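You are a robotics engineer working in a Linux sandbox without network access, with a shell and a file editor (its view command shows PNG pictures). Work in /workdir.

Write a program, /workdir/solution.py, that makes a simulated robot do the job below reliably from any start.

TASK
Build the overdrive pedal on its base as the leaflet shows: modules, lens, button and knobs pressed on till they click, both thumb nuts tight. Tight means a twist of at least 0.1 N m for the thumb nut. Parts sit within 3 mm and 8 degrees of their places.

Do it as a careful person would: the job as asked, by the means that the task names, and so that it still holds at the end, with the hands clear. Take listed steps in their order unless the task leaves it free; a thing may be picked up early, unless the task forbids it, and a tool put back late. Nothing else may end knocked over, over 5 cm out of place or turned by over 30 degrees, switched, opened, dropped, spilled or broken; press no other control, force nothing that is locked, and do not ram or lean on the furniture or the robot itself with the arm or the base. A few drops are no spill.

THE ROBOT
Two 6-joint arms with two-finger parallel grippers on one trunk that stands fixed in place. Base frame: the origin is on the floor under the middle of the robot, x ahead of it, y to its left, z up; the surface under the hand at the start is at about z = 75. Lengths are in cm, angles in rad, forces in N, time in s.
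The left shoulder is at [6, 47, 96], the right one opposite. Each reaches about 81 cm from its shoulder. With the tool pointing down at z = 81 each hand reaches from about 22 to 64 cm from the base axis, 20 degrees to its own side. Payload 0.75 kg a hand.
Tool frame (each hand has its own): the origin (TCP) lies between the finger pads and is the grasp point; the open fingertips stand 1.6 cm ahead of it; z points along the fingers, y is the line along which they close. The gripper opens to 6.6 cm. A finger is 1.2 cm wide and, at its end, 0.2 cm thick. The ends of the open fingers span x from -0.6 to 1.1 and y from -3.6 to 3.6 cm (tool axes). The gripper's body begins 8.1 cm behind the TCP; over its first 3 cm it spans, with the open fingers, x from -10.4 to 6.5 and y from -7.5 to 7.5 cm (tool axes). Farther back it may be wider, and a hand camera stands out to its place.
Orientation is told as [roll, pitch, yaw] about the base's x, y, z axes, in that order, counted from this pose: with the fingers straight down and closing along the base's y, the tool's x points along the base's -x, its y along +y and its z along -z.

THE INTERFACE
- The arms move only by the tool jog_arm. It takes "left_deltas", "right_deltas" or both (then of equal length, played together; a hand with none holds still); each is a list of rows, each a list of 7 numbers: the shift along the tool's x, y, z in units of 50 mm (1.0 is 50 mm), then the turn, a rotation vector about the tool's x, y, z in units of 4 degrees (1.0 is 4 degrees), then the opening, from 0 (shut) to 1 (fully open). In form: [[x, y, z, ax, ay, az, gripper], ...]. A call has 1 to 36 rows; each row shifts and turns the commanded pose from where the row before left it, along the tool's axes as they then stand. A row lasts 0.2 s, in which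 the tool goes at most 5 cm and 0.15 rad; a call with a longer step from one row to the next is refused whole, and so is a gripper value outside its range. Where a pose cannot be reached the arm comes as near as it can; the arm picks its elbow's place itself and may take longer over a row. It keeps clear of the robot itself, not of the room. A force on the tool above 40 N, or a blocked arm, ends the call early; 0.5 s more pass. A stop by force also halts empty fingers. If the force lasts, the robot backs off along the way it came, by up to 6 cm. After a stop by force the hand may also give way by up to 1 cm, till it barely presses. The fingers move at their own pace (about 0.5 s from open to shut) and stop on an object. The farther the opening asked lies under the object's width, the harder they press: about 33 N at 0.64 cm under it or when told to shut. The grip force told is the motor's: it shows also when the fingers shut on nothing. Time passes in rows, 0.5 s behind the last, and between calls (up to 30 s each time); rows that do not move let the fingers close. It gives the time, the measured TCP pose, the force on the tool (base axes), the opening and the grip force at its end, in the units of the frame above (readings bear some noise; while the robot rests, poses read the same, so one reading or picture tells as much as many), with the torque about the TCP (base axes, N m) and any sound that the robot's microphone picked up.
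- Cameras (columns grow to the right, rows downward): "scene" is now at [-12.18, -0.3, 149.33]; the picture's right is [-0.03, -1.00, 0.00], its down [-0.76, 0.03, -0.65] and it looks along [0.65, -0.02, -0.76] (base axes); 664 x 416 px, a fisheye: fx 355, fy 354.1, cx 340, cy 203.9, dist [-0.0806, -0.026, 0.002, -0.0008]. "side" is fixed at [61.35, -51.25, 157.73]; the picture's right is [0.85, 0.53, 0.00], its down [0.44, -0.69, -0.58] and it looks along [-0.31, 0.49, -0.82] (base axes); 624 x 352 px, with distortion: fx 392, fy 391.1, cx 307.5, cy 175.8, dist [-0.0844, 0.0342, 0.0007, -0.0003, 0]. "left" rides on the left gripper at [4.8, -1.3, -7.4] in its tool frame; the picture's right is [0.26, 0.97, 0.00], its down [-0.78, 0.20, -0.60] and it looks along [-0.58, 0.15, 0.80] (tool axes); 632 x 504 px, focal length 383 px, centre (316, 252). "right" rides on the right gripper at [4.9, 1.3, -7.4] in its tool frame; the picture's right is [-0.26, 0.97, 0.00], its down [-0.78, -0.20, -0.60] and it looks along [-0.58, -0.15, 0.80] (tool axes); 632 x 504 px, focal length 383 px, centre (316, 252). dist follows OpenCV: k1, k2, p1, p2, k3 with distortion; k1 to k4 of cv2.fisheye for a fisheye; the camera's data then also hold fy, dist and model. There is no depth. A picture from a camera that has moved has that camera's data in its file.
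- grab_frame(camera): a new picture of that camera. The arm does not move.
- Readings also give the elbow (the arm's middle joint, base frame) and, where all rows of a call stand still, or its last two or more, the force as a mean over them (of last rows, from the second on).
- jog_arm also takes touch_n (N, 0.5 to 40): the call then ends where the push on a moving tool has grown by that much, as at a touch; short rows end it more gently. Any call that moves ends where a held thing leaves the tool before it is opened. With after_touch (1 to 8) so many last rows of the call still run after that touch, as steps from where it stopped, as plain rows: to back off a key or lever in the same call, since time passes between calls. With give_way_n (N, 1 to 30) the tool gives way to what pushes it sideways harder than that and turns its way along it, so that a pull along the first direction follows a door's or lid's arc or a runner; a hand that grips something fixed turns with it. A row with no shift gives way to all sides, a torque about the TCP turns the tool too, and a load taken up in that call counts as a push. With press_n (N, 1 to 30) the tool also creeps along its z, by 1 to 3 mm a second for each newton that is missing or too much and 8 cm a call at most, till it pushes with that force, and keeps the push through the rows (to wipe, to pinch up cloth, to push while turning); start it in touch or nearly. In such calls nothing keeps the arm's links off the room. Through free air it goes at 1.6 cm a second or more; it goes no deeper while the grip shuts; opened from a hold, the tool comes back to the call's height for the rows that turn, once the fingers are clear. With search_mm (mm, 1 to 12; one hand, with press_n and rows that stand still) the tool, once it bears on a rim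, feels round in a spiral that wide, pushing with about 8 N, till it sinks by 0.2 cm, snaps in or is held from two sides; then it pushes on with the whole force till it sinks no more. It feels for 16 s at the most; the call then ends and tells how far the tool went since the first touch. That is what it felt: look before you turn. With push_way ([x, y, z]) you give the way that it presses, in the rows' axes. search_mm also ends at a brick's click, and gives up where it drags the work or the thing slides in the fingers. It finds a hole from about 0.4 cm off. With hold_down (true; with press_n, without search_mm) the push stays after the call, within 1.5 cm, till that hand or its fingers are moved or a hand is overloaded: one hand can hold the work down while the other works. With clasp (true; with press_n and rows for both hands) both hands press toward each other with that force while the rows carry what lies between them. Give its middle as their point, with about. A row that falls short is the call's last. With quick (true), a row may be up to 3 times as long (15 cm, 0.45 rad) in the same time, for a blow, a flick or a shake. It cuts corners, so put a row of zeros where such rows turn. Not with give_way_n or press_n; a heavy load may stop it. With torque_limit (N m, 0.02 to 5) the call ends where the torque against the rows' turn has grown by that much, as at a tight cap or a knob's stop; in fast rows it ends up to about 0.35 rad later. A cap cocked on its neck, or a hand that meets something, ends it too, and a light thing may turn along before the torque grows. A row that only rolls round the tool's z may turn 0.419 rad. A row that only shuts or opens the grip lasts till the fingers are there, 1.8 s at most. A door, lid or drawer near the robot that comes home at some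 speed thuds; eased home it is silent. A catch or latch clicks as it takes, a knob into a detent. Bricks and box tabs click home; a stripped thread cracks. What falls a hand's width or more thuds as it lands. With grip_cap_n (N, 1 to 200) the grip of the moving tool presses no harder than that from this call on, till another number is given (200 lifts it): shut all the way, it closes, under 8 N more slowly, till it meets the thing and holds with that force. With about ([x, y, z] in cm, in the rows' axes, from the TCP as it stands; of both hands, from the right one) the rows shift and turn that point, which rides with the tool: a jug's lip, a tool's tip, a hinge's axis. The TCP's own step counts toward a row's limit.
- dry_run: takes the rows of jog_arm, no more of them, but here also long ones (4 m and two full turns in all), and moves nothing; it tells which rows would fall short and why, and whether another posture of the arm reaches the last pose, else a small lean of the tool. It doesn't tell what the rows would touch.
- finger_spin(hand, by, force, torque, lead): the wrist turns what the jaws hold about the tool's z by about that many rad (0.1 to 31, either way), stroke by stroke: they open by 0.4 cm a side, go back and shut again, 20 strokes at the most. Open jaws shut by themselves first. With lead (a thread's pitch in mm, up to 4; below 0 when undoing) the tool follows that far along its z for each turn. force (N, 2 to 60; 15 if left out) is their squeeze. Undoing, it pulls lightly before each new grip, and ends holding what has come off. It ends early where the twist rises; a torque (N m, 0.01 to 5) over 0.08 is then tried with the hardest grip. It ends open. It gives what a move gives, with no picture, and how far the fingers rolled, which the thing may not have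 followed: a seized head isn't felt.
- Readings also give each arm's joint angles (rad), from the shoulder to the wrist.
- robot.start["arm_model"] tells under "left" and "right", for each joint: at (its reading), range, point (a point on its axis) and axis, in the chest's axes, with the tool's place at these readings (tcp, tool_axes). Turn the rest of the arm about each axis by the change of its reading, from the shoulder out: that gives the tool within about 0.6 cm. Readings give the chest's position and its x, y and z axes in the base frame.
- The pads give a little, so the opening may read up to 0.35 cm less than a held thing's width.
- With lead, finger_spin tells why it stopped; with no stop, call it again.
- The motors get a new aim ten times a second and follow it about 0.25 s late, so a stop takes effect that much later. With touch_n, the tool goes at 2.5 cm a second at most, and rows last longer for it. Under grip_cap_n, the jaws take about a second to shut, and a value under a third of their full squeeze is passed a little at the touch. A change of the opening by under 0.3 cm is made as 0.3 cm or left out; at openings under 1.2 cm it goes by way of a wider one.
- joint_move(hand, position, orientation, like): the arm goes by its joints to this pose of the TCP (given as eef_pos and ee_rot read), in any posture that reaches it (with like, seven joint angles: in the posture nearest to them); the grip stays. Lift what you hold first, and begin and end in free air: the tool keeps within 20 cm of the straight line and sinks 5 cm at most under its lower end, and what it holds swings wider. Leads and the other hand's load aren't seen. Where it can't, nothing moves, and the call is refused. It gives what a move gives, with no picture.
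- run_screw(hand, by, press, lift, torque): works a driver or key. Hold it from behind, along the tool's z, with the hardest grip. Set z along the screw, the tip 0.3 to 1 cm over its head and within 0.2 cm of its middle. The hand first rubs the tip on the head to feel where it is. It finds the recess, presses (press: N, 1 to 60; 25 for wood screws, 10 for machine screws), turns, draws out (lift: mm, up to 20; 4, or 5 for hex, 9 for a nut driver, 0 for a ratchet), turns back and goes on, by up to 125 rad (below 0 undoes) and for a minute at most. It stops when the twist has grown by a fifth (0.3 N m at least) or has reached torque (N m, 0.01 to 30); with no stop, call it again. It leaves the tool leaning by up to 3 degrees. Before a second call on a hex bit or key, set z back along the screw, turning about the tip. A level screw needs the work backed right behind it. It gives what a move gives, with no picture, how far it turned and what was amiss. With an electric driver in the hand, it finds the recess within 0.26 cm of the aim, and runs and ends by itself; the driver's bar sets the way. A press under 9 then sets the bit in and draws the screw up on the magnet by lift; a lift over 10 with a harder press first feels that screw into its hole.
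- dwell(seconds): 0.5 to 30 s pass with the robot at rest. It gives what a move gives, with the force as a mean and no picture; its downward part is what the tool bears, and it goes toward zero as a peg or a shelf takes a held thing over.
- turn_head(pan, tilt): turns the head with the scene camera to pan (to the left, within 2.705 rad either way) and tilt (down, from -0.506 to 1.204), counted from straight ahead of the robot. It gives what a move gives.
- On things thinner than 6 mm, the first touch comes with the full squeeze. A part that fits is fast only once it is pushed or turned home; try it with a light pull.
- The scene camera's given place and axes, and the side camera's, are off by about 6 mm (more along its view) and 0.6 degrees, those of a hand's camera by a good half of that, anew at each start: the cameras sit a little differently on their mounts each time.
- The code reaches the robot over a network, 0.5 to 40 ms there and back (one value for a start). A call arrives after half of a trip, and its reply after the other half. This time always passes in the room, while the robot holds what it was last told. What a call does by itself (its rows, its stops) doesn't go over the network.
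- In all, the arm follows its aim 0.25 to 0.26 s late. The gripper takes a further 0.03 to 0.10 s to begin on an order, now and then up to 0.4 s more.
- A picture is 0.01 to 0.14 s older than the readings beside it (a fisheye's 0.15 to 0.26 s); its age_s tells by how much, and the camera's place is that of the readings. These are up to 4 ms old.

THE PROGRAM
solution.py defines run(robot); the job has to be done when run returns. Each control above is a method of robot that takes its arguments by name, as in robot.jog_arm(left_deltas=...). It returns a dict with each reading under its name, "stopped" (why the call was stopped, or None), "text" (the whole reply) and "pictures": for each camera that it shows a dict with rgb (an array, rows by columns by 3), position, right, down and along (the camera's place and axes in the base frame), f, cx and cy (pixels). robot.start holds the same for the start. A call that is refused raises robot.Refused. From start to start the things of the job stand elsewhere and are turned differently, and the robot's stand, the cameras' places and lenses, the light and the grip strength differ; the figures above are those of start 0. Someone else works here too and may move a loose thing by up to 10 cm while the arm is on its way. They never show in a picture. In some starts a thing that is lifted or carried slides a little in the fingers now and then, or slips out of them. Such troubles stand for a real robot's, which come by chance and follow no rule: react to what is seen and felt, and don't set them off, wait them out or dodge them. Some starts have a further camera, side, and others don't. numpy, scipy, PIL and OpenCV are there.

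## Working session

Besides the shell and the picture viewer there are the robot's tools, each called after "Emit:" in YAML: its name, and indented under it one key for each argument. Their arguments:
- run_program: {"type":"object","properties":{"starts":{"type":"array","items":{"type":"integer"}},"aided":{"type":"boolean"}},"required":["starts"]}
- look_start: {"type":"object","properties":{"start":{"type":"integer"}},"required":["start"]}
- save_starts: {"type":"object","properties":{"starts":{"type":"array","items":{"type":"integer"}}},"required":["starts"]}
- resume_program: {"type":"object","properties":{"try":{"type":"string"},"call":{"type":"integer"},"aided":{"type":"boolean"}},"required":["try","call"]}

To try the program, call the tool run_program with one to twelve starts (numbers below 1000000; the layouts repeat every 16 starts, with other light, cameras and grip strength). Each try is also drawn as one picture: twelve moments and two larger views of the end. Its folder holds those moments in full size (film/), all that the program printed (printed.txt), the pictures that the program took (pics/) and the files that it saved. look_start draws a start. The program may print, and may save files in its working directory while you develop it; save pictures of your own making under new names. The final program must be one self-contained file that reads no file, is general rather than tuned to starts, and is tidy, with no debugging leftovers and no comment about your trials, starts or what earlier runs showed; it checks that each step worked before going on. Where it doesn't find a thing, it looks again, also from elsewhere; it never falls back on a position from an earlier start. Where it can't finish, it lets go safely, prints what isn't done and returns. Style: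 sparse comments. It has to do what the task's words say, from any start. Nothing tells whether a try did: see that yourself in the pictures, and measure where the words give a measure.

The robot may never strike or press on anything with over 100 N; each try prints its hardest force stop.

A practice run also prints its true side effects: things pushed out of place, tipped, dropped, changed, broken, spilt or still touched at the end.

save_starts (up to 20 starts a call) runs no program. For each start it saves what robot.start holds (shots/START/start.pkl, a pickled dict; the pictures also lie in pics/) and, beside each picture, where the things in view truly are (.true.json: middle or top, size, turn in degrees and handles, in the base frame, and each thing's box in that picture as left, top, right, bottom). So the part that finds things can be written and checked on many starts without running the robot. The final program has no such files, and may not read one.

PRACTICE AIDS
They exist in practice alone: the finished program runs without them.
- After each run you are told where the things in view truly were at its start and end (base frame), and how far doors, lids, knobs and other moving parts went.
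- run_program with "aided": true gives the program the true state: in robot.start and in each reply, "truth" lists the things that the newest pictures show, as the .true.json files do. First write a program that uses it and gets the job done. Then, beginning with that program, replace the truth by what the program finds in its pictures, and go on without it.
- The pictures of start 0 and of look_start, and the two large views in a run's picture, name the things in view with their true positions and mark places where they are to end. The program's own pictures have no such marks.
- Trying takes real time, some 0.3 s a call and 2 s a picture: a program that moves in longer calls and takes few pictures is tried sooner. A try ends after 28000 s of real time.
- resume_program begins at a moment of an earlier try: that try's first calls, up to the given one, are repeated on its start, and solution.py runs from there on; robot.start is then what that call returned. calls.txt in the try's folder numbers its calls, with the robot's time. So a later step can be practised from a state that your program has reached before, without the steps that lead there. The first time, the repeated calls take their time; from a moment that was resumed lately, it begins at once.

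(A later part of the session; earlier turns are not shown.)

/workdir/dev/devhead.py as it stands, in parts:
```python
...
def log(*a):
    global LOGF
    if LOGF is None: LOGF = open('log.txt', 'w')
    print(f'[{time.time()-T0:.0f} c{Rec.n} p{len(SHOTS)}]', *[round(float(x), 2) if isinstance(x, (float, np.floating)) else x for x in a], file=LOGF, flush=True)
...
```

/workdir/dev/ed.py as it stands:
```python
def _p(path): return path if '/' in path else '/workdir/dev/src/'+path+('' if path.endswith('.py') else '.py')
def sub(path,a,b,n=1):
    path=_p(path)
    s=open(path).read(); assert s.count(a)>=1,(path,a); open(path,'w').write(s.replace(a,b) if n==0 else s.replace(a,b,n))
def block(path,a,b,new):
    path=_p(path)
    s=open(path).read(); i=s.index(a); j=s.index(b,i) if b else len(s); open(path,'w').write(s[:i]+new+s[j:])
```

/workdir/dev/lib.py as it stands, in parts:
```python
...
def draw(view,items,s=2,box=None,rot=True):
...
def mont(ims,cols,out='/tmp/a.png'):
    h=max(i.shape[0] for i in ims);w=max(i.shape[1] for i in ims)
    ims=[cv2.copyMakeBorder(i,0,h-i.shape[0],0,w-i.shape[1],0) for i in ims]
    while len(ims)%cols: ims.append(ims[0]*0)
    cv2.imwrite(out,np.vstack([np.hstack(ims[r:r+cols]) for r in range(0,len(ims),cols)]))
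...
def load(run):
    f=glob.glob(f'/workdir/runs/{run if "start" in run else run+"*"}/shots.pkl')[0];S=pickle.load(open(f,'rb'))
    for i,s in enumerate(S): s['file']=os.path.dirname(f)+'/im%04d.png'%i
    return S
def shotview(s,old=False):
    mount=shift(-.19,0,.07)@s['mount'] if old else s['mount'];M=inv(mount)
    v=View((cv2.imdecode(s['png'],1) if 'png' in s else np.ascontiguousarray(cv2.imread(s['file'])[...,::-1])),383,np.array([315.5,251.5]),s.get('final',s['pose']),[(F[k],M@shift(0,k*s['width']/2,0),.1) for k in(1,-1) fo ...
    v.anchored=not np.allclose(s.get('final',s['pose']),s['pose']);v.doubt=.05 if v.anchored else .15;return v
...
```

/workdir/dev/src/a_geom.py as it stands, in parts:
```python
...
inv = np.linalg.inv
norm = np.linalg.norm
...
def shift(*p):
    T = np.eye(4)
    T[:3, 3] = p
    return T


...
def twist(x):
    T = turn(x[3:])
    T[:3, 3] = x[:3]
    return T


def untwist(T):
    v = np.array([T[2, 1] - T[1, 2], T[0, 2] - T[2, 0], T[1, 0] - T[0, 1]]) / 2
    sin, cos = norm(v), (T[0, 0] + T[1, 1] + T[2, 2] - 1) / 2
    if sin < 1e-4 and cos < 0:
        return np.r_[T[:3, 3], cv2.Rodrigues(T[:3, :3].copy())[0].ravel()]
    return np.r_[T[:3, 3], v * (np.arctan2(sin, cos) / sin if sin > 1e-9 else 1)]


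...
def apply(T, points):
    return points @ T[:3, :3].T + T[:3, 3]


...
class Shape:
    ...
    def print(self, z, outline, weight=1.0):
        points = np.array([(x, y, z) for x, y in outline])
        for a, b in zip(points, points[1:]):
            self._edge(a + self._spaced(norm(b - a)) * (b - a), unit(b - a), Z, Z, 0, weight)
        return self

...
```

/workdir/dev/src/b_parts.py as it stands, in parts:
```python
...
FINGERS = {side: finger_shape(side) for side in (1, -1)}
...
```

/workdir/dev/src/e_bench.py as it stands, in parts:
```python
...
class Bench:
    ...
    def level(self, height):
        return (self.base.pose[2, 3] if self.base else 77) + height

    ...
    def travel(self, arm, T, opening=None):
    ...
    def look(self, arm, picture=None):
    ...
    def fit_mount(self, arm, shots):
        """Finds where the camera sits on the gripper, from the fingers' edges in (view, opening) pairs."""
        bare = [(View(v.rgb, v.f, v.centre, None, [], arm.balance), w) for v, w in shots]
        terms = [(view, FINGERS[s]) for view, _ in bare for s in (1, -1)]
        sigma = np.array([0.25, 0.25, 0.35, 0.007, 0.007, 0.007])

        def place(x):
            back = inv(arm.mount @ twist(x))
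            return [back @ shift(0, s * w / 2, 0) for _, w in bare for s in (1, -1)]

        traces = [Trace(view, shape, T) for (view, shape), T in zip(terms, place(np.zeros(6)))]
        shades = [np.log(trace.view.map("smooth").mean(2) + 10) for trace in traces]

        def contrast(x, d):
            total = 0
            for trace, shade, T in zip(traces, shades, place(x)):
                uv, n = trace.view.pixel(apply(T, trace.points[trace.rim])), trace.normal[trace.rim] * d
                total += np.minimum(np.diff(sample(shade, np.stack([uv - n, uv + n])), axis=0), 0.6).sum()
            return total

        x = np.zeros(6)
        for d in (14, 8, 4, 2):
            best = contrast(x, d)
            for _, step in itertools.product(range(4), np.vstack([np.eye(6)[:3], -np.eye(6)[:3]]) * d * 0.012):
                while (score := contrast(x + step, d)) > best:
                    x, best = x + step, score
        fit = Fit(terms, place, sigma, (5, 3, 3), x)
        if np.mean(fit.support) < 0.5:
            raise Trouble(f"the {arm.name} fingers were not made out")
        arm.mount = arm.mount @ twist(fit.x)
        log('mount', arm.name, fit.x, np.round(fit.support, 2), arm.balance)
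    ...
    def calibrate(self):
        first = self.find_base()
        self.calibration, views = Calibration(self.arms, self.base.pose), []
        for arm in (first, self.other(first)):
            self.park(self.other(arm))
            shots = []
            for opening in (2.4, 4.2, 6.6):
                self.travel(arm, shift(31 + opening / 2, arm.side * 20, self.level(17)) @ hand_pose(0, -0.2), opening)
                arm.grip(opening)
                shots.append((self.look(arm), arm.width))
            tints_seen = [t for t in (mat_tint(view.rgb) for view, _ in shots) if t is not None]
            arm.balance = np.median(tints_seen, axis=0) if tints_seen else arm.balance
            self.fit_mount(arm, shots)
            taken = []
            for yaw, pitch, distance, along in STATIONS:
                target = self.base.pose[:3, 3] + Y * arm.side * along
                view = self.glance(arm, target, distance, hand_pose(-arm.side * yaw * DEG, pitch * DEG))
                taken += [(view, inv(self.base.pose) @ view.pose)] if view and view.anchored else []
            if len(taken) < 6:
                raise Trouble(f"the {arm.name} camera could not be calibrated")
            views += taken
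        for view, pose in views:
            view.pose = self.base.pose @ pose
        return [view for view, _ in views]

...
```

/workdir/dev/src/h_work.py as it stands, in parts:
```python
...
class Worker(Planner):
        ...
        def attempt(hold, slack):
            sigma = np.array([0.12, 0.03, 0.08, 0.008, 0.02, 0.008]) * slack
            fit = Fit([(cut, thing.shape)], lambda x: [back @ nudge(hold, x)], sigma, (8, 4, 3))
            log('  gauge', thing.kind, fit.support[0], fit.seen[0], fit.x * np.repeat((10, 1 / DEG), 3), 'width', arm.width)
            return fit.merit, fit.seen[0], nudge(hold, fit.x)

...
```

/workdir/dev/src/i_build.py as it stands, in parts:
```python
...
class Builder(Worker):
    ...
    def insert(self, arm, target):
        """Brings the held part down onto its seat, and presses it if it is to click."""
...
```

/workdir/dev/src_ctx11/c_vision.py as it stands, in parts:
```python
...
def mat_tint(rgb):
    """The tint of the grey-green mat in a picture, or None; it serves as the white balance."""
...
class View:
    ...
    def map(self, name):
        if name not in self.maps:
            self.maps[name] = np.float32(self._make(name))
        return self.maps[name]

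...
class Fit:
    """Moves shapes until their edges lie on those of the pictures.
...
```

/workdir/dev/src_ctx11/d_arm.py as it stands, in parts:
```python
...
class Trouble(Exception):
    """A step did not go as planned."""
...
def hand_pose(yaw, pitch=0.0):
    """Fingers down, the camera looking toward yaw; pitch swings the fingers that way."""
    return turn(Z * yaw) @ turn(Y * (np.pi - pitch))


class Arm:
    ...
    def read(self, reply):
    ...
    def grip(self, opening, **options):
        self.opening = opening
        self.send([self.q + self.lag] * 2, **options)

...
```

```bash
cd /workdir/dev; cat > /tmp/e.py <<'EOF'
from ed import *
sub('e_bench','''        x = np.zeros(6)
        for d in (14, 8, 4, 2):
            best''','''        grid = itertools.product(*[np.linspace(-2.7, 2.7, 9) * sigma[i] for i in range(3)], [0], [0], [0])
        x = max(map(np.array, grid), key=lambda x: contrast(x, 14))
        for d in (14, 8, 4, 2):
            best''')
sub('e_bench','sigma = np.array([0.25, 0.25, 0.35, 0.007, 0.007, 0.007])','sigma = np.array([0.25, 0.25, 0.5, 0.007, 0.007, 0.007])')
EOF
cp src/e_bench.py /tmp/e_old.py; PYTHONPATH=.:$PYTHONPATH python /tmp/e.py
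cat > t_mount.py <<'EOF'
import sys;sys.path.insert(0,'/workdir/dev')
import lib
from lib import *
from types import SimpleNamespace as NS
import time
lib.log=lambda *a:0
rng=np.random.default_rng(int(sys.argv[1]));K=float(sys.argv[2]);bad=n=0;t0=time.time();errs=[]
for d in sorted(glob.glob('/workdir/runs/04[0-6]_start*'))[int(sys.argv[1])%2::2]:
    S=load(os.path.basename(d))
    for name in ('left','right'):
        A=[s for s in S if s['arm']==name]
        k=next((i for i in range(len(A)-3) if abs(A[i]['width']-2.4)<.2 and abs(A[i+1]['width']-4.2)<.2),None)
        if k is None: continue
        true=A[k+3]['mount'];fitted=not np.allclose(true,A[k]['mount'])
        off=rng.normal(size=6)*(.2,.2,.44,.005,.005,.005)*(K,K,K,1,1,1)
        arm=NS(mount=true@inv(twist(off)) if fitted else A[k]['mount'],balance=A[k+3]['balance'],name=name);m0=arm.mount;n+=1
        try:
            Bench.fit_mount(None,arm,[(shotview(s),s['width']) for s in A[k:k+3]]);e=untwist(inv(true)@arm.mount)
            tip=norm(apply(inv(true),np.array([0,0,1.]))-apply(inv(arm.mount),np.array([0,0,1.])))
            if not fitted: print('NEW',d[-12:],name,untwist(inv(m0)@arm.mount))
            elif tip>.06: print('off',d[-12:],name,off[:3],e,tip)
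            else: errs.append(tip)
        except Trouble: bad+=1;print('FAIL',d[-12:],name,off[:3])
print(n,bad,np.mean(errs),(time.time()-t0)/n)
EOF
python t_mount.py 0 1.7 & python t_mount.py 1 1.7; wait
```

```text
FAIL /040_start33 right [-0.266 -0.087  0.006]
FAIL /040_start46 right [ 0.299 -0.364  0.684]
off /041_start49 right [ 0.08   0.258 -1.233] [-0.065 -0.102  0.379  0.    -0.001 -0.008] 0.3993996737769788
off /041_start60 right [ 0.012  0.005 -0.535] [ 0.005 -0.034  0.098 -0.001 -0.002 -0.002] 0.10529546476848965
off /042_start70 right [-0.214  0.079  0.524] [-0.014 -0.086  0.296 -0.001 -0.005 -0.007] 0.3140489898435322
off /042_start77 right [-0.265  0.03  -1.163] [-0.009 -0.062  0.197 -0.001 -0.004 -0.005] 0.20823665402898317
FAIL /043_start84 right [ 0.143  0.088 -1.056]
FAIL /044_start97 right [0.387 0.005 0.354]
FAIL 045_start108 right [-0.227  0.184  0.087]
off 046_start114 right [-0.401  0.358  0.647] [ 0.033 -0.07   0.233 -0.002 -0.007 -0.006] 0.244656944112079
FAIL 046_start118 right [-0.375 -0.383 -0.416]
NEW 046_start124 right [-0.423  0.104 -1.319  0.002  0.003  0.005]
80 6 0.0026644154048266165 0.380809012055397
FAIL /040_start20 right [ 0.443  0.322 -0.526]
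FAIL /040_start26 right [ 0.14   0.354 -0.096]
FAIL /041_start54 right [-0.098  0.535 -0.324]
FAIL /042_start76 right [-0.162  0.472  0.263]
FAIL /044_start92 right [-0.05  -0.214  0.041]
off 045_start107 right [ 0.077  0.395 -0.814] [-0.038 -0.082  0.293  0.001 -0.001 -0.005] 0.30853262546453586
FAIL 046_start123 left [-0.101 -0.117 -1.875]
FAIL 046_start123 right [ 0.055  0.476 -0.294]
80 7 0.003142023024357758 0.38601803183555605
```

```bash
cd /workdir/dev; cat > /tmp/e.py <<'EOF'
from ed import *
block('e_bench','''        grid = itertools.product(*[np.linspace''','''        if np.mean(fit.support) < 0.5:''','''        def attempt(x):
            for d in (14, 8, 4, 2):
                best = contrast(x, d)
                for _, step in itertools.product(range(4), np.vstack([np.eye(6)[:3], -np.eye(6)[:3]]) * d * 0.012):
                    while (score := contrast(x + step, d)) > best:
                        x, best = x + step, score
            return Fit(terms, place, sigma, (5, 3, 3), x)

        starts = np.array(list(itertools.product(*[(0, -1.8, 1.8)] * 3, [0], [0], [0]))) * sigma
        fit = max(map(attempt, starts), key=lambda fit: np.mean(fit.support))
''')
EOF
PYTHONPATH=.:$PYTHONPATH python /tmp/e.py; timeout 560 python t_mount.py 0 1.8 & timeout 560 python t_mount.py 1 1.8; wait
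```

```text
FAIL 044_start100 right [-0.079 -0.191 -2.325]
off 046_start117 right [-0.023 -0.195  0.593] [ 0.02   0.116 -0.544 -0.002  0.006  0.011] 0.5656319804820787
80 1 0.0012821006110543918 1.792538943886757
off /043_start84 right [ 0.151  0.093 -1.119] [-0.029  0.029 -0.071  0.001  0.004  0.002] 0.07738194307207212
FAIL /043_start90 right [-0.225  0.12  -1.946]
NEW /044_start97 right [-0.163  0.215 -0.145 -0.004  0.007  0.005]
NEW 046_start124 right [-0.455  0.135 -1.392  0.003  0.007  0.007]
80 1 0.0017243850898073575 1.7962605267763139
```

```bash
cd /workdir/dev; grep "] mount " ../runs/046_start117/log.txt ../runs/044_start97/log.txt ../runs/043_start84/log.txt| cut -c1-200; grep -H "] mount " ../runs/04*/log.txt | python -c "
import sys,re,numpy as np
r=[(np.mean([float(x) for x in re.findall(r'\[([^\]]*)\]',l)[2].split()]),l[8:22],l.split()[4]) for l in sys.stdin]
print(sorted(r)[:10], np.median([a[0] for a in r]))"
cat > /tmp/t3.py <<'EOF'
import sys;sys.path.insert(0,'/workdir/dev')
from lib import *
from types import SimpleNamespace as NS
S=load('046_start117');A=[s for s in S if s['arm']=='right']
k=next((i for i in range(len(A)-3) if abs(A[i]['width']-2.4)<.2 and abs(A[i+1]['width']-4.2)<.2),None)
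arm=NS(mount=A[k]['mount'],balance=A[k+3]['balance'],name='right')
Bench.fit_mount(None,arm,[(shotview(s),s['width']) for s in A[k:k+3]]);ims=[]
for m in (A[k+3]['mount'],arm.mount):
  for s in A[k:k+3]:
    v=shotview(s);v.screens=[];M=inv(m)
    ims.append(draw(v,[(FINGERS[j],M@shift(0,j*s['width']/2,0)) for j in(1,-1)],0.85))
mont(ims,3)
EOF
python /tmp/t3.py
```

```text
../runs/046_start117/log.txt:[27 c12 p4] mount left [ 0.07  0.05  0.28  0.01  0.   -0.  ] [0.85 0.87 0.89 0.91 0.87 0.92] [-0.1  -0.13]
../runs/046_start117/log.txt:[86 c42 p17] mount right [ 0.15 -0.45 -0.67  0.01 -0.   -0.01] [0.62 0.56 0.46 0.66 0.44 0.45] [-0.12 -0.11]
../runs/044_start97/log.txt:[20 c12 p4] mount left [-0.02 -0.01  0.69  0.    0.    0.  ] [0.85 0.87 0.89 0.91 0.89 0.9 ] [-0.17 -0.07]
../runs/044_start97/log.txt:[106 c58 p22] mount right [-0.17  0.22 -0.13 -0.    0.01  0.01] [0.66 0.86 0.86 0.9  0.88 0.92] [-0.15 -0.09]
../runs/044_start97/log.txt:[148 c89 p35] mount left [-0.01  0.   -0.    0.    0.    0.  ] [0.87 0.87 0.9  0.91 0.9  0.89] [-0.16 -0.06]
../runs/043_start84/log.txt:[23 c12 p4] mount left [-0.19 -0.17  0.15  0.   -0.   -0.  ] [0.85 0.86 0.92 0.89 0.92 0.91] [-0.05 -0.15]
../runs/043_start84/log.txt:[96 c42 p17] mount right [-0.47 -0.06  0.03 -0.   -0.    0.01] [0.47 0.87 0.43 0.88 0.43 0.89] [-0.09 -0.14]
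[(np.float64(0.5316666666666667), '046_start117/l', 'right'), (np.float64(0.6616666666666667), '043_start84/lo', 'right'), (np.float64(0.6983333333333334), '040_start34/lo', 'right'), (np.float64(0.7083333333333334), '041_start58/lo', 'right'), (np.float64(0.7516666666666666), '040_start20/lo', 'right'), (np.float64(0.7716666666666666), '040_start46/lo', 'right'), (np.float64(0.7733333333333333), '041_start52/lo', 'right'), (np.float64(0.775), '046_start116/l', 'right'), (np.float64(0.7766666666666667), '045_start103/l', 'right'), (np.float64(0.7816666666666667), '045_start110/l', 'right')] 0.8583333333333334
mount right [ 0.172 -0.328 -1.217  0.003  0.006  0.001] [0.77 0.91 0.84 0.93 0.88 0.93] [-0.124 -0.115]
```

View /tmp/a.png

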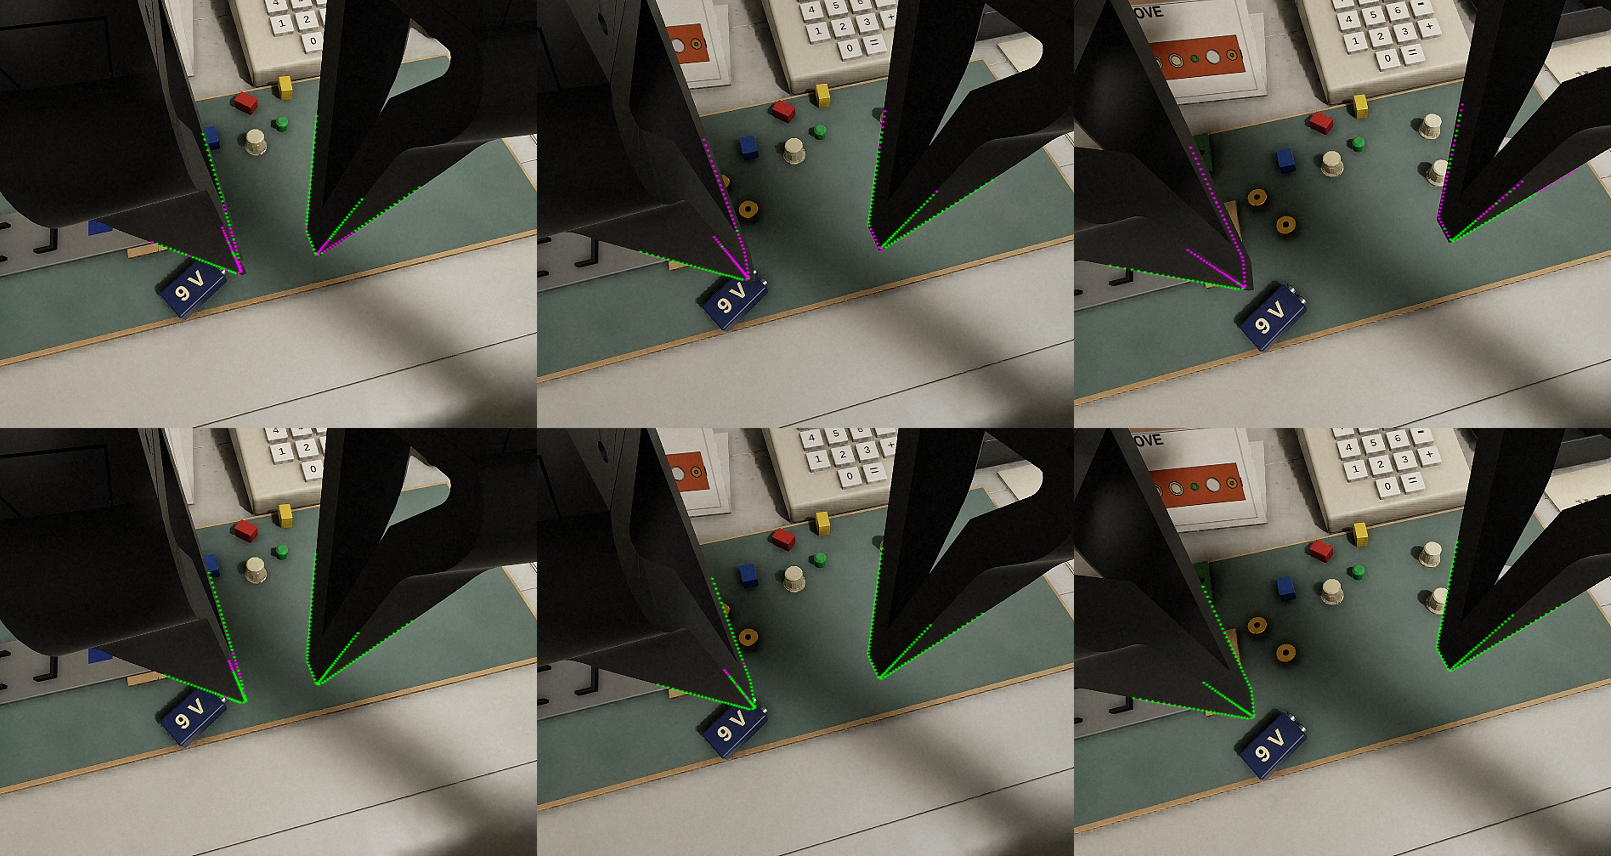

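```bash
cd /workdir; head -32 runs/044_start97/log.txt | cut -c1-190; grep -h "TROUBLE" runs/04[0-6]_start*/log.txt | sed 's/.*TROUBLE //' | sed 's/the \(long \|short \|red \|blue \|yellow \)\?\(spacer\|module\|knob\|nut\|lens\|button\|battery\) /X /' | sort | uniq -c | sort -rn
```

```text
[20 c12 p4] mount left [-0.02 -0.01  0.69  0.    0.    0.  ] [0.85 0.87 0.89 0.91 0.89 0.9 ] [-0.17 -0.07]
[23 c14 p5] glance left True 0 [0.84] [262.] [-19.25 -10.67 -17.93  -2.08   2.78   0.62]
[31 c16 p6] glance left True 0 [0.87] [423.] [-5.38 -1.91 -1.81 -1.34 -0.04  2.69]
[36 c18 p7] glance left True 0 [0.88] [350.] [ 0.06  2.03 -2.04  0.08  0.05  0.39]
[38 c20 p8] glance left True 15 [0.87] [350.] [-1.07 -0.61 -0.67 -0.16  0.31 -0.07]
[44 c22 p9] glance left True 0 [0.84] [289.] [ 0.59  1.84  1.63  0.26 -0.03  0.01]
[47 c24 p10] glance left True 0 [0.78] [335.] [ 0.7   0.06  0.6  -0.04 -0.27  0.  ]
[50 c26 p11] glance left True 10 [0.81] [324.] [-0.13  0.02 -1.24 -0.26 -0.02 -0.07]
[52 c28 p12] glance left True 10 [0.85] [294.] [0.29 0.27 0.99 0.3  0.12 0.01]
[60 c31 p13] glance left True 0 [0.85] [469.] [-0.04  0.66  0.26 -0.02 -0.05  0.09]
[63 c33 p14] glance left True 15 [0.81] [318.] [-0.21  0.05  0.18 -0.19 -0.12 -0.06]
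[73 c43 p17] TROUBLE the right fingers were not made out 
[106 c58 p22] mount right [-0.17  0.22 -0.13 -0.    0.01  0.01] [0.66 0.86 0.86 0.9  0.88 0.92] [-0.15 -0.09]
[108 c60 p23] glance right True 0 [0.86] [260.] [ 14.68 -11.7  -16.95  -2.27  -2.03  -0.7 ]
[111 c62 p24] glance right True 0 [0.86] [441.] [ 4.48 -2.26 -1.93 -0.9  -0.01 -1.65]
[114 c64 p25] glance right True 0 [0.86] [367.] [ 0.62  2.55 -2.01  0.21 -0.2  -0.6 ]
[116 c66 p26] glance right True 15 [0.89] [370.] [ 0.46 -0.79 -0.46 -0.14 -0.24  0.14]
[121 c68 p27] glance right True 0 [0.8] [302.] [-0.88  1.87  1.64  0.16  0.15 -0.08]
[124 c70 p28] glance right True 0 [0.87] [337.] [-0.39 -0.62  0.02  0.05  0.18  0.03]
[126 c72 p29] glance right True 10 [0.87] [313.] [-0.14 -0.34 -0.81 -0.17  0.05  0.09]
[129 c74 p30] glance right True 10 [0.88] [339.] [-0.05  0.34  0.81  0.18 -0.07 -0.04]
[137 c77 p31] glance right True 0 [0.84] [491.] [ 0.21 -0.11  0.08  0.08  0.01  0.07]
[139 c79 p32] glance right True 15 [0.86] [321.] [-0.28  0.17  0.05 -0.06  0.06  0.06]
[148 c89 p35] mount left [-0.01  0.   -0.    0.    0.    0.  ] [0.87 0.87 0.9  0.91 0.9  0.89] [-0.16 -0.06]
[154 c91 p36] glance left True 0 [0.83] [300.] [-26.39 -10.86 -17.61  -2.34   2.69   2.91]
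[157 c93 p37] glance left True 0 [0.87] [433.] [-2.06 -2.09 -0.55 -0.7  -0.01  0.87]
[161 c95 p38] glance left True 0 [0.88] [345.] [-0.22  1.31 -1.74  0.13  0.13  0.13]
[167 c97 p39] glance left True 15 [0.88] [347.] [-0.05 -0.66  0.1  -0.17  0.23 -0.04]
[172 c99 p40] glance left True 0 [0.84] [290.] [0.1  2.08 1.17 0.32 0.08 0.04]
[175 c101 p41] glance left True 0 [0.78] [339.] [ 1.   -0.32  0.7  -0.06 -0.29  0.  ]
[179 c103 p42] glance left True 10 [0.81] [324.] [-0.61  0.32 -0.54 -0.21  0.04 -0.12]
[183 c105 p43] glance left True 10 [0.85] [291.] [ 0.56 -0.12  0.46  0.19  0.14  0.05]
     89 a board was not found 
     75 X did not click 
     62 X went missing 
     55 the board went missing 
     44 the board lies on its back 
     18 X was not caught 
     17 no grip reaches the board 
     13 X did not go in 
      8 a red module was not found 
      7 a knob was not found 
      4 the right fingers were not made out 
      4 the cover went missing 
      3 no grip reaches X 
      1 the cover was not caught 
      1 a short spacer was not found 
      1 a long spacer was not found 
```

```bash
cd /workdir/dev; cat > /tmp/e.py <<'EOF'
from ed import *
sub('e_bench','''        starts = np.array(list(itertools.product(*[(0, -1.8, 1.8)] * 3, [0], [0], [0]))) * sigma
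        fit = max(map(attempt, starts), key=lambda fit: np.mean(fit.support))
        if np.mean(fit.support) < 0.5:
            raise Trouble(f"the {arm.name} fingers were not made out")
        arm.mount = arm.mount @ twist(fit.x)
        log('mount', arm.name, fit.x, np.round(fit.support, 2), arm.balance)
''','''        starts = itertools.product((0, -1.8, 1.8), (0, -1.8, 1.8), (0, -1.4, 1.4, -2.8, 2.8), [0], [0], [0])
        fit = max((attempt(sigma * x) for x in starts), key=lambda fit: np.mean(fit.support))
        log('mount', arm.name, fit.x, np.round(fit.support, 2), arm.balance)
        return np.mean(fit.support), arm.mount @ twist(fit.x)

    def see_fingers(self, arm):
        """Sets the camera's white balance and its mount; over a poor background it looks again elsewhere."""
        best = 0.55, None
        for x, y in ((31, 20), (27, 26), (34, 30)):
            shots = []
            for opening in (2.4, 4.2, 6.6):
                self.travel(arm, shift(x + opening / 2, arm.side * y, self.level(17)) @ hand_pose(0, -0.2), opening)
                arm.grip(opening)
                shots.append((self.look(arm), arm.width))
            tints_seen = [t for t in (mat_tint(view.rgb) for view, _ in shots) if t is not None]
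            arm.balance = np.median(tints_seen, axis=0) if tints_seen else arm.balance
            best = max(best, self.fit_mount(arm, shots), key=lambda fit: fit[0])
            if best[0] > 0.72:
                break
        if best[1] is None:
            raise Trouble(f"the {arm.name} fingers were not made out")
        arm.mount = best[1]
''')
block('e_bench','''            shots = []
            for opening in (2.4, 4.2, 6.6):
                self.travel(arm, shift(31 + opening''','''            taken = []''','''            self.see_fingers(arm)
''')
sub('e_bench','''"""Finds where the camera sits on the gripper, from the fingers' edges in (view, opening) pairs."""''','''"""How well the fingers' edges fit in (view, opening) pairs, and where the camera then sits on the gripper."""''')
s=open('t_mount.py').read()
s=s.replace("Bench.fit_mount(None,arm,[(shotview(s),s['width']) for s in A[k:k+3]]);e=","sup,arm.mount=Bench.fit_mount(None,arm,[(shotview(s),s['width']) for s in A[k:k+3]]);sup<.76 and print('low',d[-12:],name,sup,off[:3]);e=")
open('t_mount.py','w').write(s)
EOF
PYTHONPATH=.:$PYTHONPATH python /tmp/e.py; sed -n '/def fit_mount/,/def in_way/p;/def calibrate/,/def glance/p' src/e_bench.py; timeout 560 python t_mount.py 2 1.8 & timeout 560 python t_mount.py 3 1.8; wait
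```

```text
    def fit_mount(self, arm, shots):
        """How well the fingers' edges fit in (view, opening) pairs, and where the camera then sits on the gripper."""
        bare = [(View(v.rgb, v.f, v.centre, None, [], arm.balance), w) for v, w in shots]
        terms = [(view, FINGERS[s]) for view, _ in bare for s in (1, -1)]
        sigma = np.array([0.25, 0.25, 0.5, 0.007, 0.007, 0.007])

        def place(x):
            back = inv(arm.mount @ twist(x))
            return [back @ shift(0, s * w / 2, 0) for _, w in bare for s in (1, -1)]

        traces = [Trace(view, shape, T) for (view, shape), T in zip(terms, place(np.zeros(6)))]
        shades = [np.log(trace.view.map("smooth").mean(2) + 10) for trace in traces]

        def contrast(x, d):
            total = 0
            for trace, shade, T in zip(traces, shades, place(x)):
                uv, n = trace.view.pixel(apply(T, trace.points[trace.rim])), trace.normal[trace.rim] * d
                total += np.minimum(np.diff(sample(shade, np.stack([uv - n, uv + n])), axis=0), 0.6).sum()
            return total

        def attempt(x):
            for d in (14, 8, 4, 2):
                best = contrast(x, d)
                for _, step in itertools.product(range(4), np.vstack([np.eye(6)[:3], -np.eye(6)[:3]]) * d * 0.012):
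                    while (score := contrast(x + step, d)) > best:
                        x, best = x + step, score
            return Fit(terms, place, sigma, (5, 3, 3), x)

        starts = itertools.product((0, -1.8, 1.8), (0, -1.8, 1.8), (0, -1.4, 1.4, -2.8, 2.8), [0], [0], [0])
        fit = max((attempt(sigma * x) for x in starts), key=lambda fit: np.mean(fit.support))
        log('mount', arm.name, fit.x, np.round(fit.support, 2), arm.balance)
        return np.mean(fit.support), arm.mount @ twist(fit.x)

    def see_fingers(self, arm):
        """Sets the camera's white balance and its mount; over a poor background it looks again elsewhere."""
        best = 0.55, None
        for x, y in ((31, 20), (27, 26), (34, 30)):
            shots = []
            for opening in (2.4, 4.2, 6.6):
                self.travel(arm, shift(x + opening / 2, arm.side * y, self.level(17)) @ hand_pose(0, -0.2), opening)
                arm.grip(opening)
                shots.append((self.look(arm), arm.width))
            tints_seen = [t for t in (mat_tint(view.rgb) for view, _ in shots) if t is not None]
            arm.balance = np.median(tints_seen, axis=0) if tints_seen else arm.balance
            best = max(best, self.fit_mount(arm, shots), key=lambda fit: fit[0])
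            if best[0] > 0.72:
                break
        if best[1] is None:
            raise Trouble(f"the {arm.name} fingers were not made out")
        arm.mount = best[1]

    def in_way(self, view, but):
    def calibrate(self):
        first = self.find_base()
        self.calibration, views = Calibration(self.arms, self.base.pose), []
        for arm in (first, self.other(first)):
            self.park(self.other(arm))
            self.see_fingers(arm)
            taken = []
            for yaw, pitch, distance, along in STATIONS:
                target = self.base.pose[:3, 3] + Y * arm.side * along
                view = self.glance(arm, target, distance, hand_pose(-arm.side * yaw * DEG, pitch * DEG))
                taken += [(view, inv(self.base.pose) @ view.pose)] if view and view.anchored else []
            if len(taken) < 6:
                raise Trouble(f"the {arm.name} camera could not be calibrated")
            views += taken
        for view, pose in views:
            view.pose = self.base.pose @ pose
        return [view for view, _ in views]

    def glance(self, arm, target, distance, orientation, ray=25 * DEG):
off /043_start84 right [ 0.038 -0.443  0.488] [-0.032  0.03  -0.072  0.001  0.004  0.002] 0.07924032685133776
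NEW /044_start97 right [-0.163  0.214 -0.144 -0.004  0.007  0.005]
NEW 046_start124 right [-0.455  0.135 -1.392  0.003  0.007  0.007]
80 0 0.0018232938065563177 2.953262749314308
low /040_start20 right 0.753765343163657 [-0.117  0.279  0.223]
off 046_start117 right [-0.376  0.373 -0.515] [ 0.019  0.112 -0.544 -0.002  0.006  0.011] 0.56566375192053
80 0 0.0013586798713112374 2.9733050614595413
```

```bash
cd /workdir; grep -n -E "blue module|TROUBLE|gripped|at grip|sight blue|found|< " runs/046_start122/log.txt | sed -n '/move blue module/,$p' | cut -c1-230 | head -75
```

```text
299:[1374 c447 p163] move blue module right stage 6.42 (49.7,-32.1) yaw 66 pitch 45 st 38.1 -> (36.6,-18.3) yaw 30 pitch -45 st 56.0 w 2.0 open 3.2 hold [0.36 0.   1.57] ('T', [50.3, -30.6, 76.5], -110.0, 90)
300:[1381 c450 p164]   sight blue module 0.96 [ 1.13 -0.46  0.18  0.    0.19 -0.03] 0.15
301:[1383 c452 p165]   sight blue module 0.86 [-0.03  1.3  -0.02  0.09  0.06 -0.17] 0.15
302:[1385 c455 p165]   at grip [-0.56  0.41  0.01  0.13  0.16  0.12] [-0.1 -0.6  0. ]
303:[1387 c456 p165]   gripped 1.87 2.0 33.5 [-0.28  0.6   0.16  0.17 -0.14  0.14]
304:[1390 c458 p166]   gauge blue module 0.79 39.4 [ 0.19  0.14 -0.12 -0.03  0.37  0.07] width 1.87
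305:[1397 c460 p167]   gauge blue module 0.75 39.4 [-0.14 -0.12  0.3  -0.03  0.59  0.03] width 1.87
307:[1409 c465 p167] move blue module right final 0.27 (35.9,-18.9) yaw 30 pitch 0 st 41.1 -> (42.9,-3.5) yaw 89 pitch 0 st 57.3 w 2.0 open 3.2 hold [0.36 0.   1.42] ('T', [35.5, -18.7, 76.6], 30.0, 180)
308:[1412 c467 p168]   sight blue module 1.09 [-0.85 -0.99  0.15 -0.01  0.01 -0.38] 0.05
309:[1413 c469 p169]   sight blue module 1.07 [ 0.14  0.07  0.09 -0.03  0.02 -0.11] 0.05
310:[1414 c470 p169]   at grip [-0.09 -0.   -0.86 -0.17  0.06 -0.17] [0.6 0.  1.2]
311:[1415 c471 p169]   gripped 1.87 2.0 32.6 [-0.39  0.79 -0.91  0.09  0.12 -0.33]
312:[1417 c473 p170]   gauge blue module 0.82 34.4 [-0.15 -0.   -0.67 -0.04  0.4   0.01] width 1.87
332:[1494 c499 p182] TROUBLE the blue module did not click 
333:[1502 c499 p182] move blue module right stage 14.1 (42.9,-5.2) yaw -91 pitch -38 st 47.2 -> (35.4,-20.2) yaw 90 pitch 52 st 32.0 w 2.0 open 3.2 hold [0.36 0.   1.75] ('T', [42.6, -3.3, 79.2], 90.0, 180)
334:[1516 c503 p183]   sight blue module 0.81 [-0.92 -0.27  0.13 -0.    0.01  0.48] 0.05
335:[1519 c505 p184]   sight blue module 0.91 [ 0.89  0.03  0.07  0.    0.01 -0.46] 0.05
336:[1521 c506 p184]   at grip [-0.02 -0.26 -0.16  0.06  0.35 -0.07] [0.4 0.  1.3]
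337:[1523 c507 p184]   gripped 1.87 2.0 33.3 [ 0.33 -0.75 -0.46  0.13  0.29 -0.08]
338:[1527 c509 p185]   gauge blue module 0.81 40.4 [ 1.01  0.08 -0.4   0.09 -1.   -0.13] width 1.87
339:[1536 c512 p186]   gauge blue module 0.87 38.4 [-0.23 -0.05  0.16 -0.01  0.65 -0.01] width 1.87
341:[1551 c517 p186] move blue module right stage 6.28 (35.6,-17.7) yaw 90 pitch -38 st 51.0 -> (34.5,-4.5) yaw -0 pitch 52 st 44.7 w 2.0 open 3.2 hold [0.36 0.   1.52] ('T', [35.4, -18.6, 76.5], 176.0, 90)
342:[1558 c519 p187]   sight blue module 0.97 [-0.88 -0.32  0.29  0.27  0.   -0.95] 0.15
343:[1560 c521 p188]   sight blue module 0.97 [-0.5  -0.23  0.26  0.3   0.01  0.17] 0.15
344:[1564 c524 p188]   at grip [-0.16  0.06 -0.78 -0.04  0.06 -0.04] [ 0.2  0.1 -1.6]
345:[1565 c525 p188]   gripped 1.87 2.0 33.0 [-0.18 -0.4  -0.72 -0.2   0.04  0.04]
346:[1568 c527 p189]   gauge blue module 0.83 39.5 [-0.42  0.03  1.69  0.07  5.23 -0.09] width 1.87
347:[1577 c529 p190]   gauge blue module 0.84 38.5 [-0.14 -0.11  0.49 -0.03  1.12  0.03] width 1.87
349:[1586 c534 p190] move blue module right final 0.33 (35.9,-4.6) yaw -0 pitch 0 st 51.9 -> (42.9,-3.5) yaw 89 pitch 0 st 57.3 w 2.0 open 3.2 hold [0.36 0.   1.42] ('T', [36.4, -4.2, 76.5], -168.0, 90)
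350:[1590 c536 p191]   sight blue module 0.39 [ 6.21  0.07 -0.11  0.01  0.02  0.36] 0.05
351:[1590 c536 p191] TROUBLE the blue module went missing 
357:[1608 c546 p196] found blue module 1.02 [36.7  -4.68 76.5 ] [-1.  0. -0.] 
358:[1608 c546 p196]   rival blue module 0.7 [42.7  -3.89 79.03] [-1.  0.  0.] 
359:[1608 c546 p196]   rival blue module 0.53 [42.53 -3.93 79.31] [-0. -0.  1.] PIN
360:[1609 c546 p196] move blue module right stage 6.44 (35.8,-4.7) yaw -1 pitch 45 st 45.5 -> (36.6,-18.3) yaw 30 pitch -45 st 56.0 w 2.0 open 3.2 hold [0.36 0.   1.57] ('T', [36.4, -4.2, 76.5], -168.0, 90)
361:[1615 c548 p197]   sight blue module 0.94 [-2.02  0.35  0.27 -0.   -0.01  0.32] 0.05
362:[1617 c550 p198]   sight blue module 0.87 [ 0.56  0.14  0.08 -0.    0.03  0.17] 0.05
363:[1627 c559 p198]   at grip [ 0.51  0.37 -0.32  0.37 -0.17 -0.36] [-0.9 -0.9  1. ]
364:[1629 c560 p198]   gripped 1.87 2.0 33.0 [ 0.53  1.41  0.26  0.7  -0.31 -0.34]
365:[1632 c562 p199]   gauge blue module 0.7 39.25 [ 0.41  0.12  0.57  0.14  0.58 -0.39] width 1.87
366:[1640 c564 p200]   gauge blue module 0.81 39.25 [-0.1  -0.15  0.21 -0.03  0.6   0.02] width 1.87
368:[1655 c569 p200] move blue module right final 0.26 (35.9,-19.1) yaw 30 pitch 0 st 40.9 -> (42.9,-3.5) yaw 89 pitch 0 st 57.2 w 2.0 open 3.2 hold [0.36 0.   1.42] ('T', [35.5, -18.9, 76.6], -150.0, 180)
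369:[1658 c571 p201]   sight blue module 1.08 [-1.21 -1.34  0.13  0.    0.01 -0.41] 0.05
370:[1661 c573 p202]   sight blue module 1.04 [ 0.13 -0.04  0.11 -0.01  0.02  0.12] 0.05
371:[1665 c577 p202]   at grip [ 0.32  0.09 -0.79  0.34 -0.3   0.11] [-2.  -0.9  0.8]
372:[1666 c578 p202]   gripped 1.87 2.0 33.0 [ 0.05  1.06 -0.75  0.63 -0.25 -0.06]
373:[1668 c580 p203]   gauge blue module 0.83 36.72 [ 0.93  0.06 -0.77 -0.08  0.54  0.1 ] width 1.87
393:[1750 c606 p215] TROUBLE the blue module did not click 
394:[1756 c606 p215] move blue module right stage 14.09 (42.9,-5.2) yaw -91 pitch -38 st 47.2 -> (35.4,-20.2) yaw 90 pitch 52 st 32.0 w 2.0 open 3.2 hold [0.36 0.   1.75] ('T', [42.7, -3.2, 79.2], -90.0, 180)
395:[1768 c610 p216]   sight blue module 0.85 [ 0.66  0.46  0.03 -0.07 -0.01  0.46] 0.05
396:[1769 c612 p217]   sight blue module 0.87 [-0.07 -0.05  0.08 -0.    0.02 -0.31] 0.05
397:[1780 c624 p217]   at grip [-0.27  1.5   0.98  0.55 -0.11  0.28] [ 0.5  1.9 -0.6]
398:[1783 c625 p217]   gripped 1.87 2.0 33.2 [-0.67  1.84  0.96  0.72 -0.12  0.56]
399:[1787 c627 p218]   gauge blue module 0.82 41.4 [-0.21  0.1  -0.87  0.01 -1.09  0.07] width 1.87
400:[1797 c630 p219]   gauge blue module 0.84 41.4 [-0.26 -0.01  0.17 -0.05  0.37  0.09] width 1.87
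402:[1811 c635 p219] move blue module right stage 6.27 (35.6,-18.0) yaw 90 pitch -38 st 50.8 -> (34.5,-4.5) yaw -0 pitch 52 st 44.7 w 2.0 open 3.2 hold [0.36 0.   1.52] ('T', [35.6, -18.7, 76.5], -4.0, 90)
403:[1817 c637 p220]   sight blue module 0.94 [-0.83  1.28  0.3   0.28  0.   -0.75] 0.15
404:[1820 c639 p221]   sight blue module 0.79 [ 0.62 -0.25 -0.    0.01  0.02  1.78] 0.15
405:[1865 c651 p221]   at grip [ 0.76 -0.7   1.03 -0.33 -0.91 -0.73] [-0.9 -1.4  1. ]
406:[1868 c652 p221]   gripped 1.89 2.0 32.6 [ 1.26 -0.85  0.6  -0.39 -1.48 -1.29]
407:[1871 c654 p222]   gauge blue module 0.71 41.84 [ 0.21  0.15 -1.2   0.   -1.71  0.01] width 1.89
408:[1879 c656 p223]   gauge blue module 0.61 41.84 [ 0.02  0.06  0.03  0.02 -0.22 -0.04] width 1.89
409:[1879 c656 p223]   REGAUGE blue module 0.64 [ 0.94  0.   -0.32 -0.   11.46 -0.  ] ('T', [34.9, -4.5, 77.5], -177.0, 4)
410:[1879 c656 p223]   gauge blue module 0.85 40.0 [-0.51  0.15  1.31 -0.15 -0.32 -0.04] width 1.89
412:[1897 c661 p223] move blue module right final 0.32 (35.4,-4.6) yaw -0 pitch 0 st 51.7 -> (42.9,-3.5) yaw 89 pitch 0 st 57.2 w 2.0 open 3.2 hold [0.36 0.   1.42] ('T', [34.9, -4.2, 76.6], -177.0, 0)
413:[1901 c663 p224]   sight blue module 1.07 [ 0.12 -0.82  0.01 -0.03 -0.13  1.82] 0.05
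414:[1902 c665 p225]   sight blue module 1.07 [ 0.16  0.19 -0.03  0.   -0.05  0.  ] 0.05
415:[1915 c677 p225]   at grip [ 4.81 -1.72 -8.15  1.03 -2.75 -0.91] [ 2.3  2.2 -0.9]
416:[1915 c677 p225]   gripped 3.19 2.0 0.0 [ 4.81 -1.72 -8.15  1.03 -2.75 -0.91]
417:[1917 c679 p225] TROUBLE the blue module was not caught 
418:[1917 c679 p225] move blue module right final 1.02 (34.7,-4.6) yaw -178 pitch -0 st 51.2 -> (42.9,-3.5) yaw 89 pitch 0 st 57.2 w 2.0 open 3.2 hold [0.36 0.   1.42] ('T', [34.9, -4.2, 76.6], -177.0, 0)
419:[1922 c681 p226]   sight blue module 0.98 [ 0.41 -0.08 -0.04 -0.01 -0.14  0.3 ] 0.15
420:[1924 c683 p227]   sight blue module 0.99 [ 0.02  0.77 -0.05 -0.04 -0.17  0.46] 0.15
421:[1935 c695 p227]   at grip [ 6.35  0.83 -9.83  1.45 -2.77 -0.98] [ 0.7 -1.2  0.3]
422:[1935 c695 p227]   gripped 3.19 2.0 0.0 [ 6.35  0.83 -9.83  1.45 -2.77 -0.98]
```

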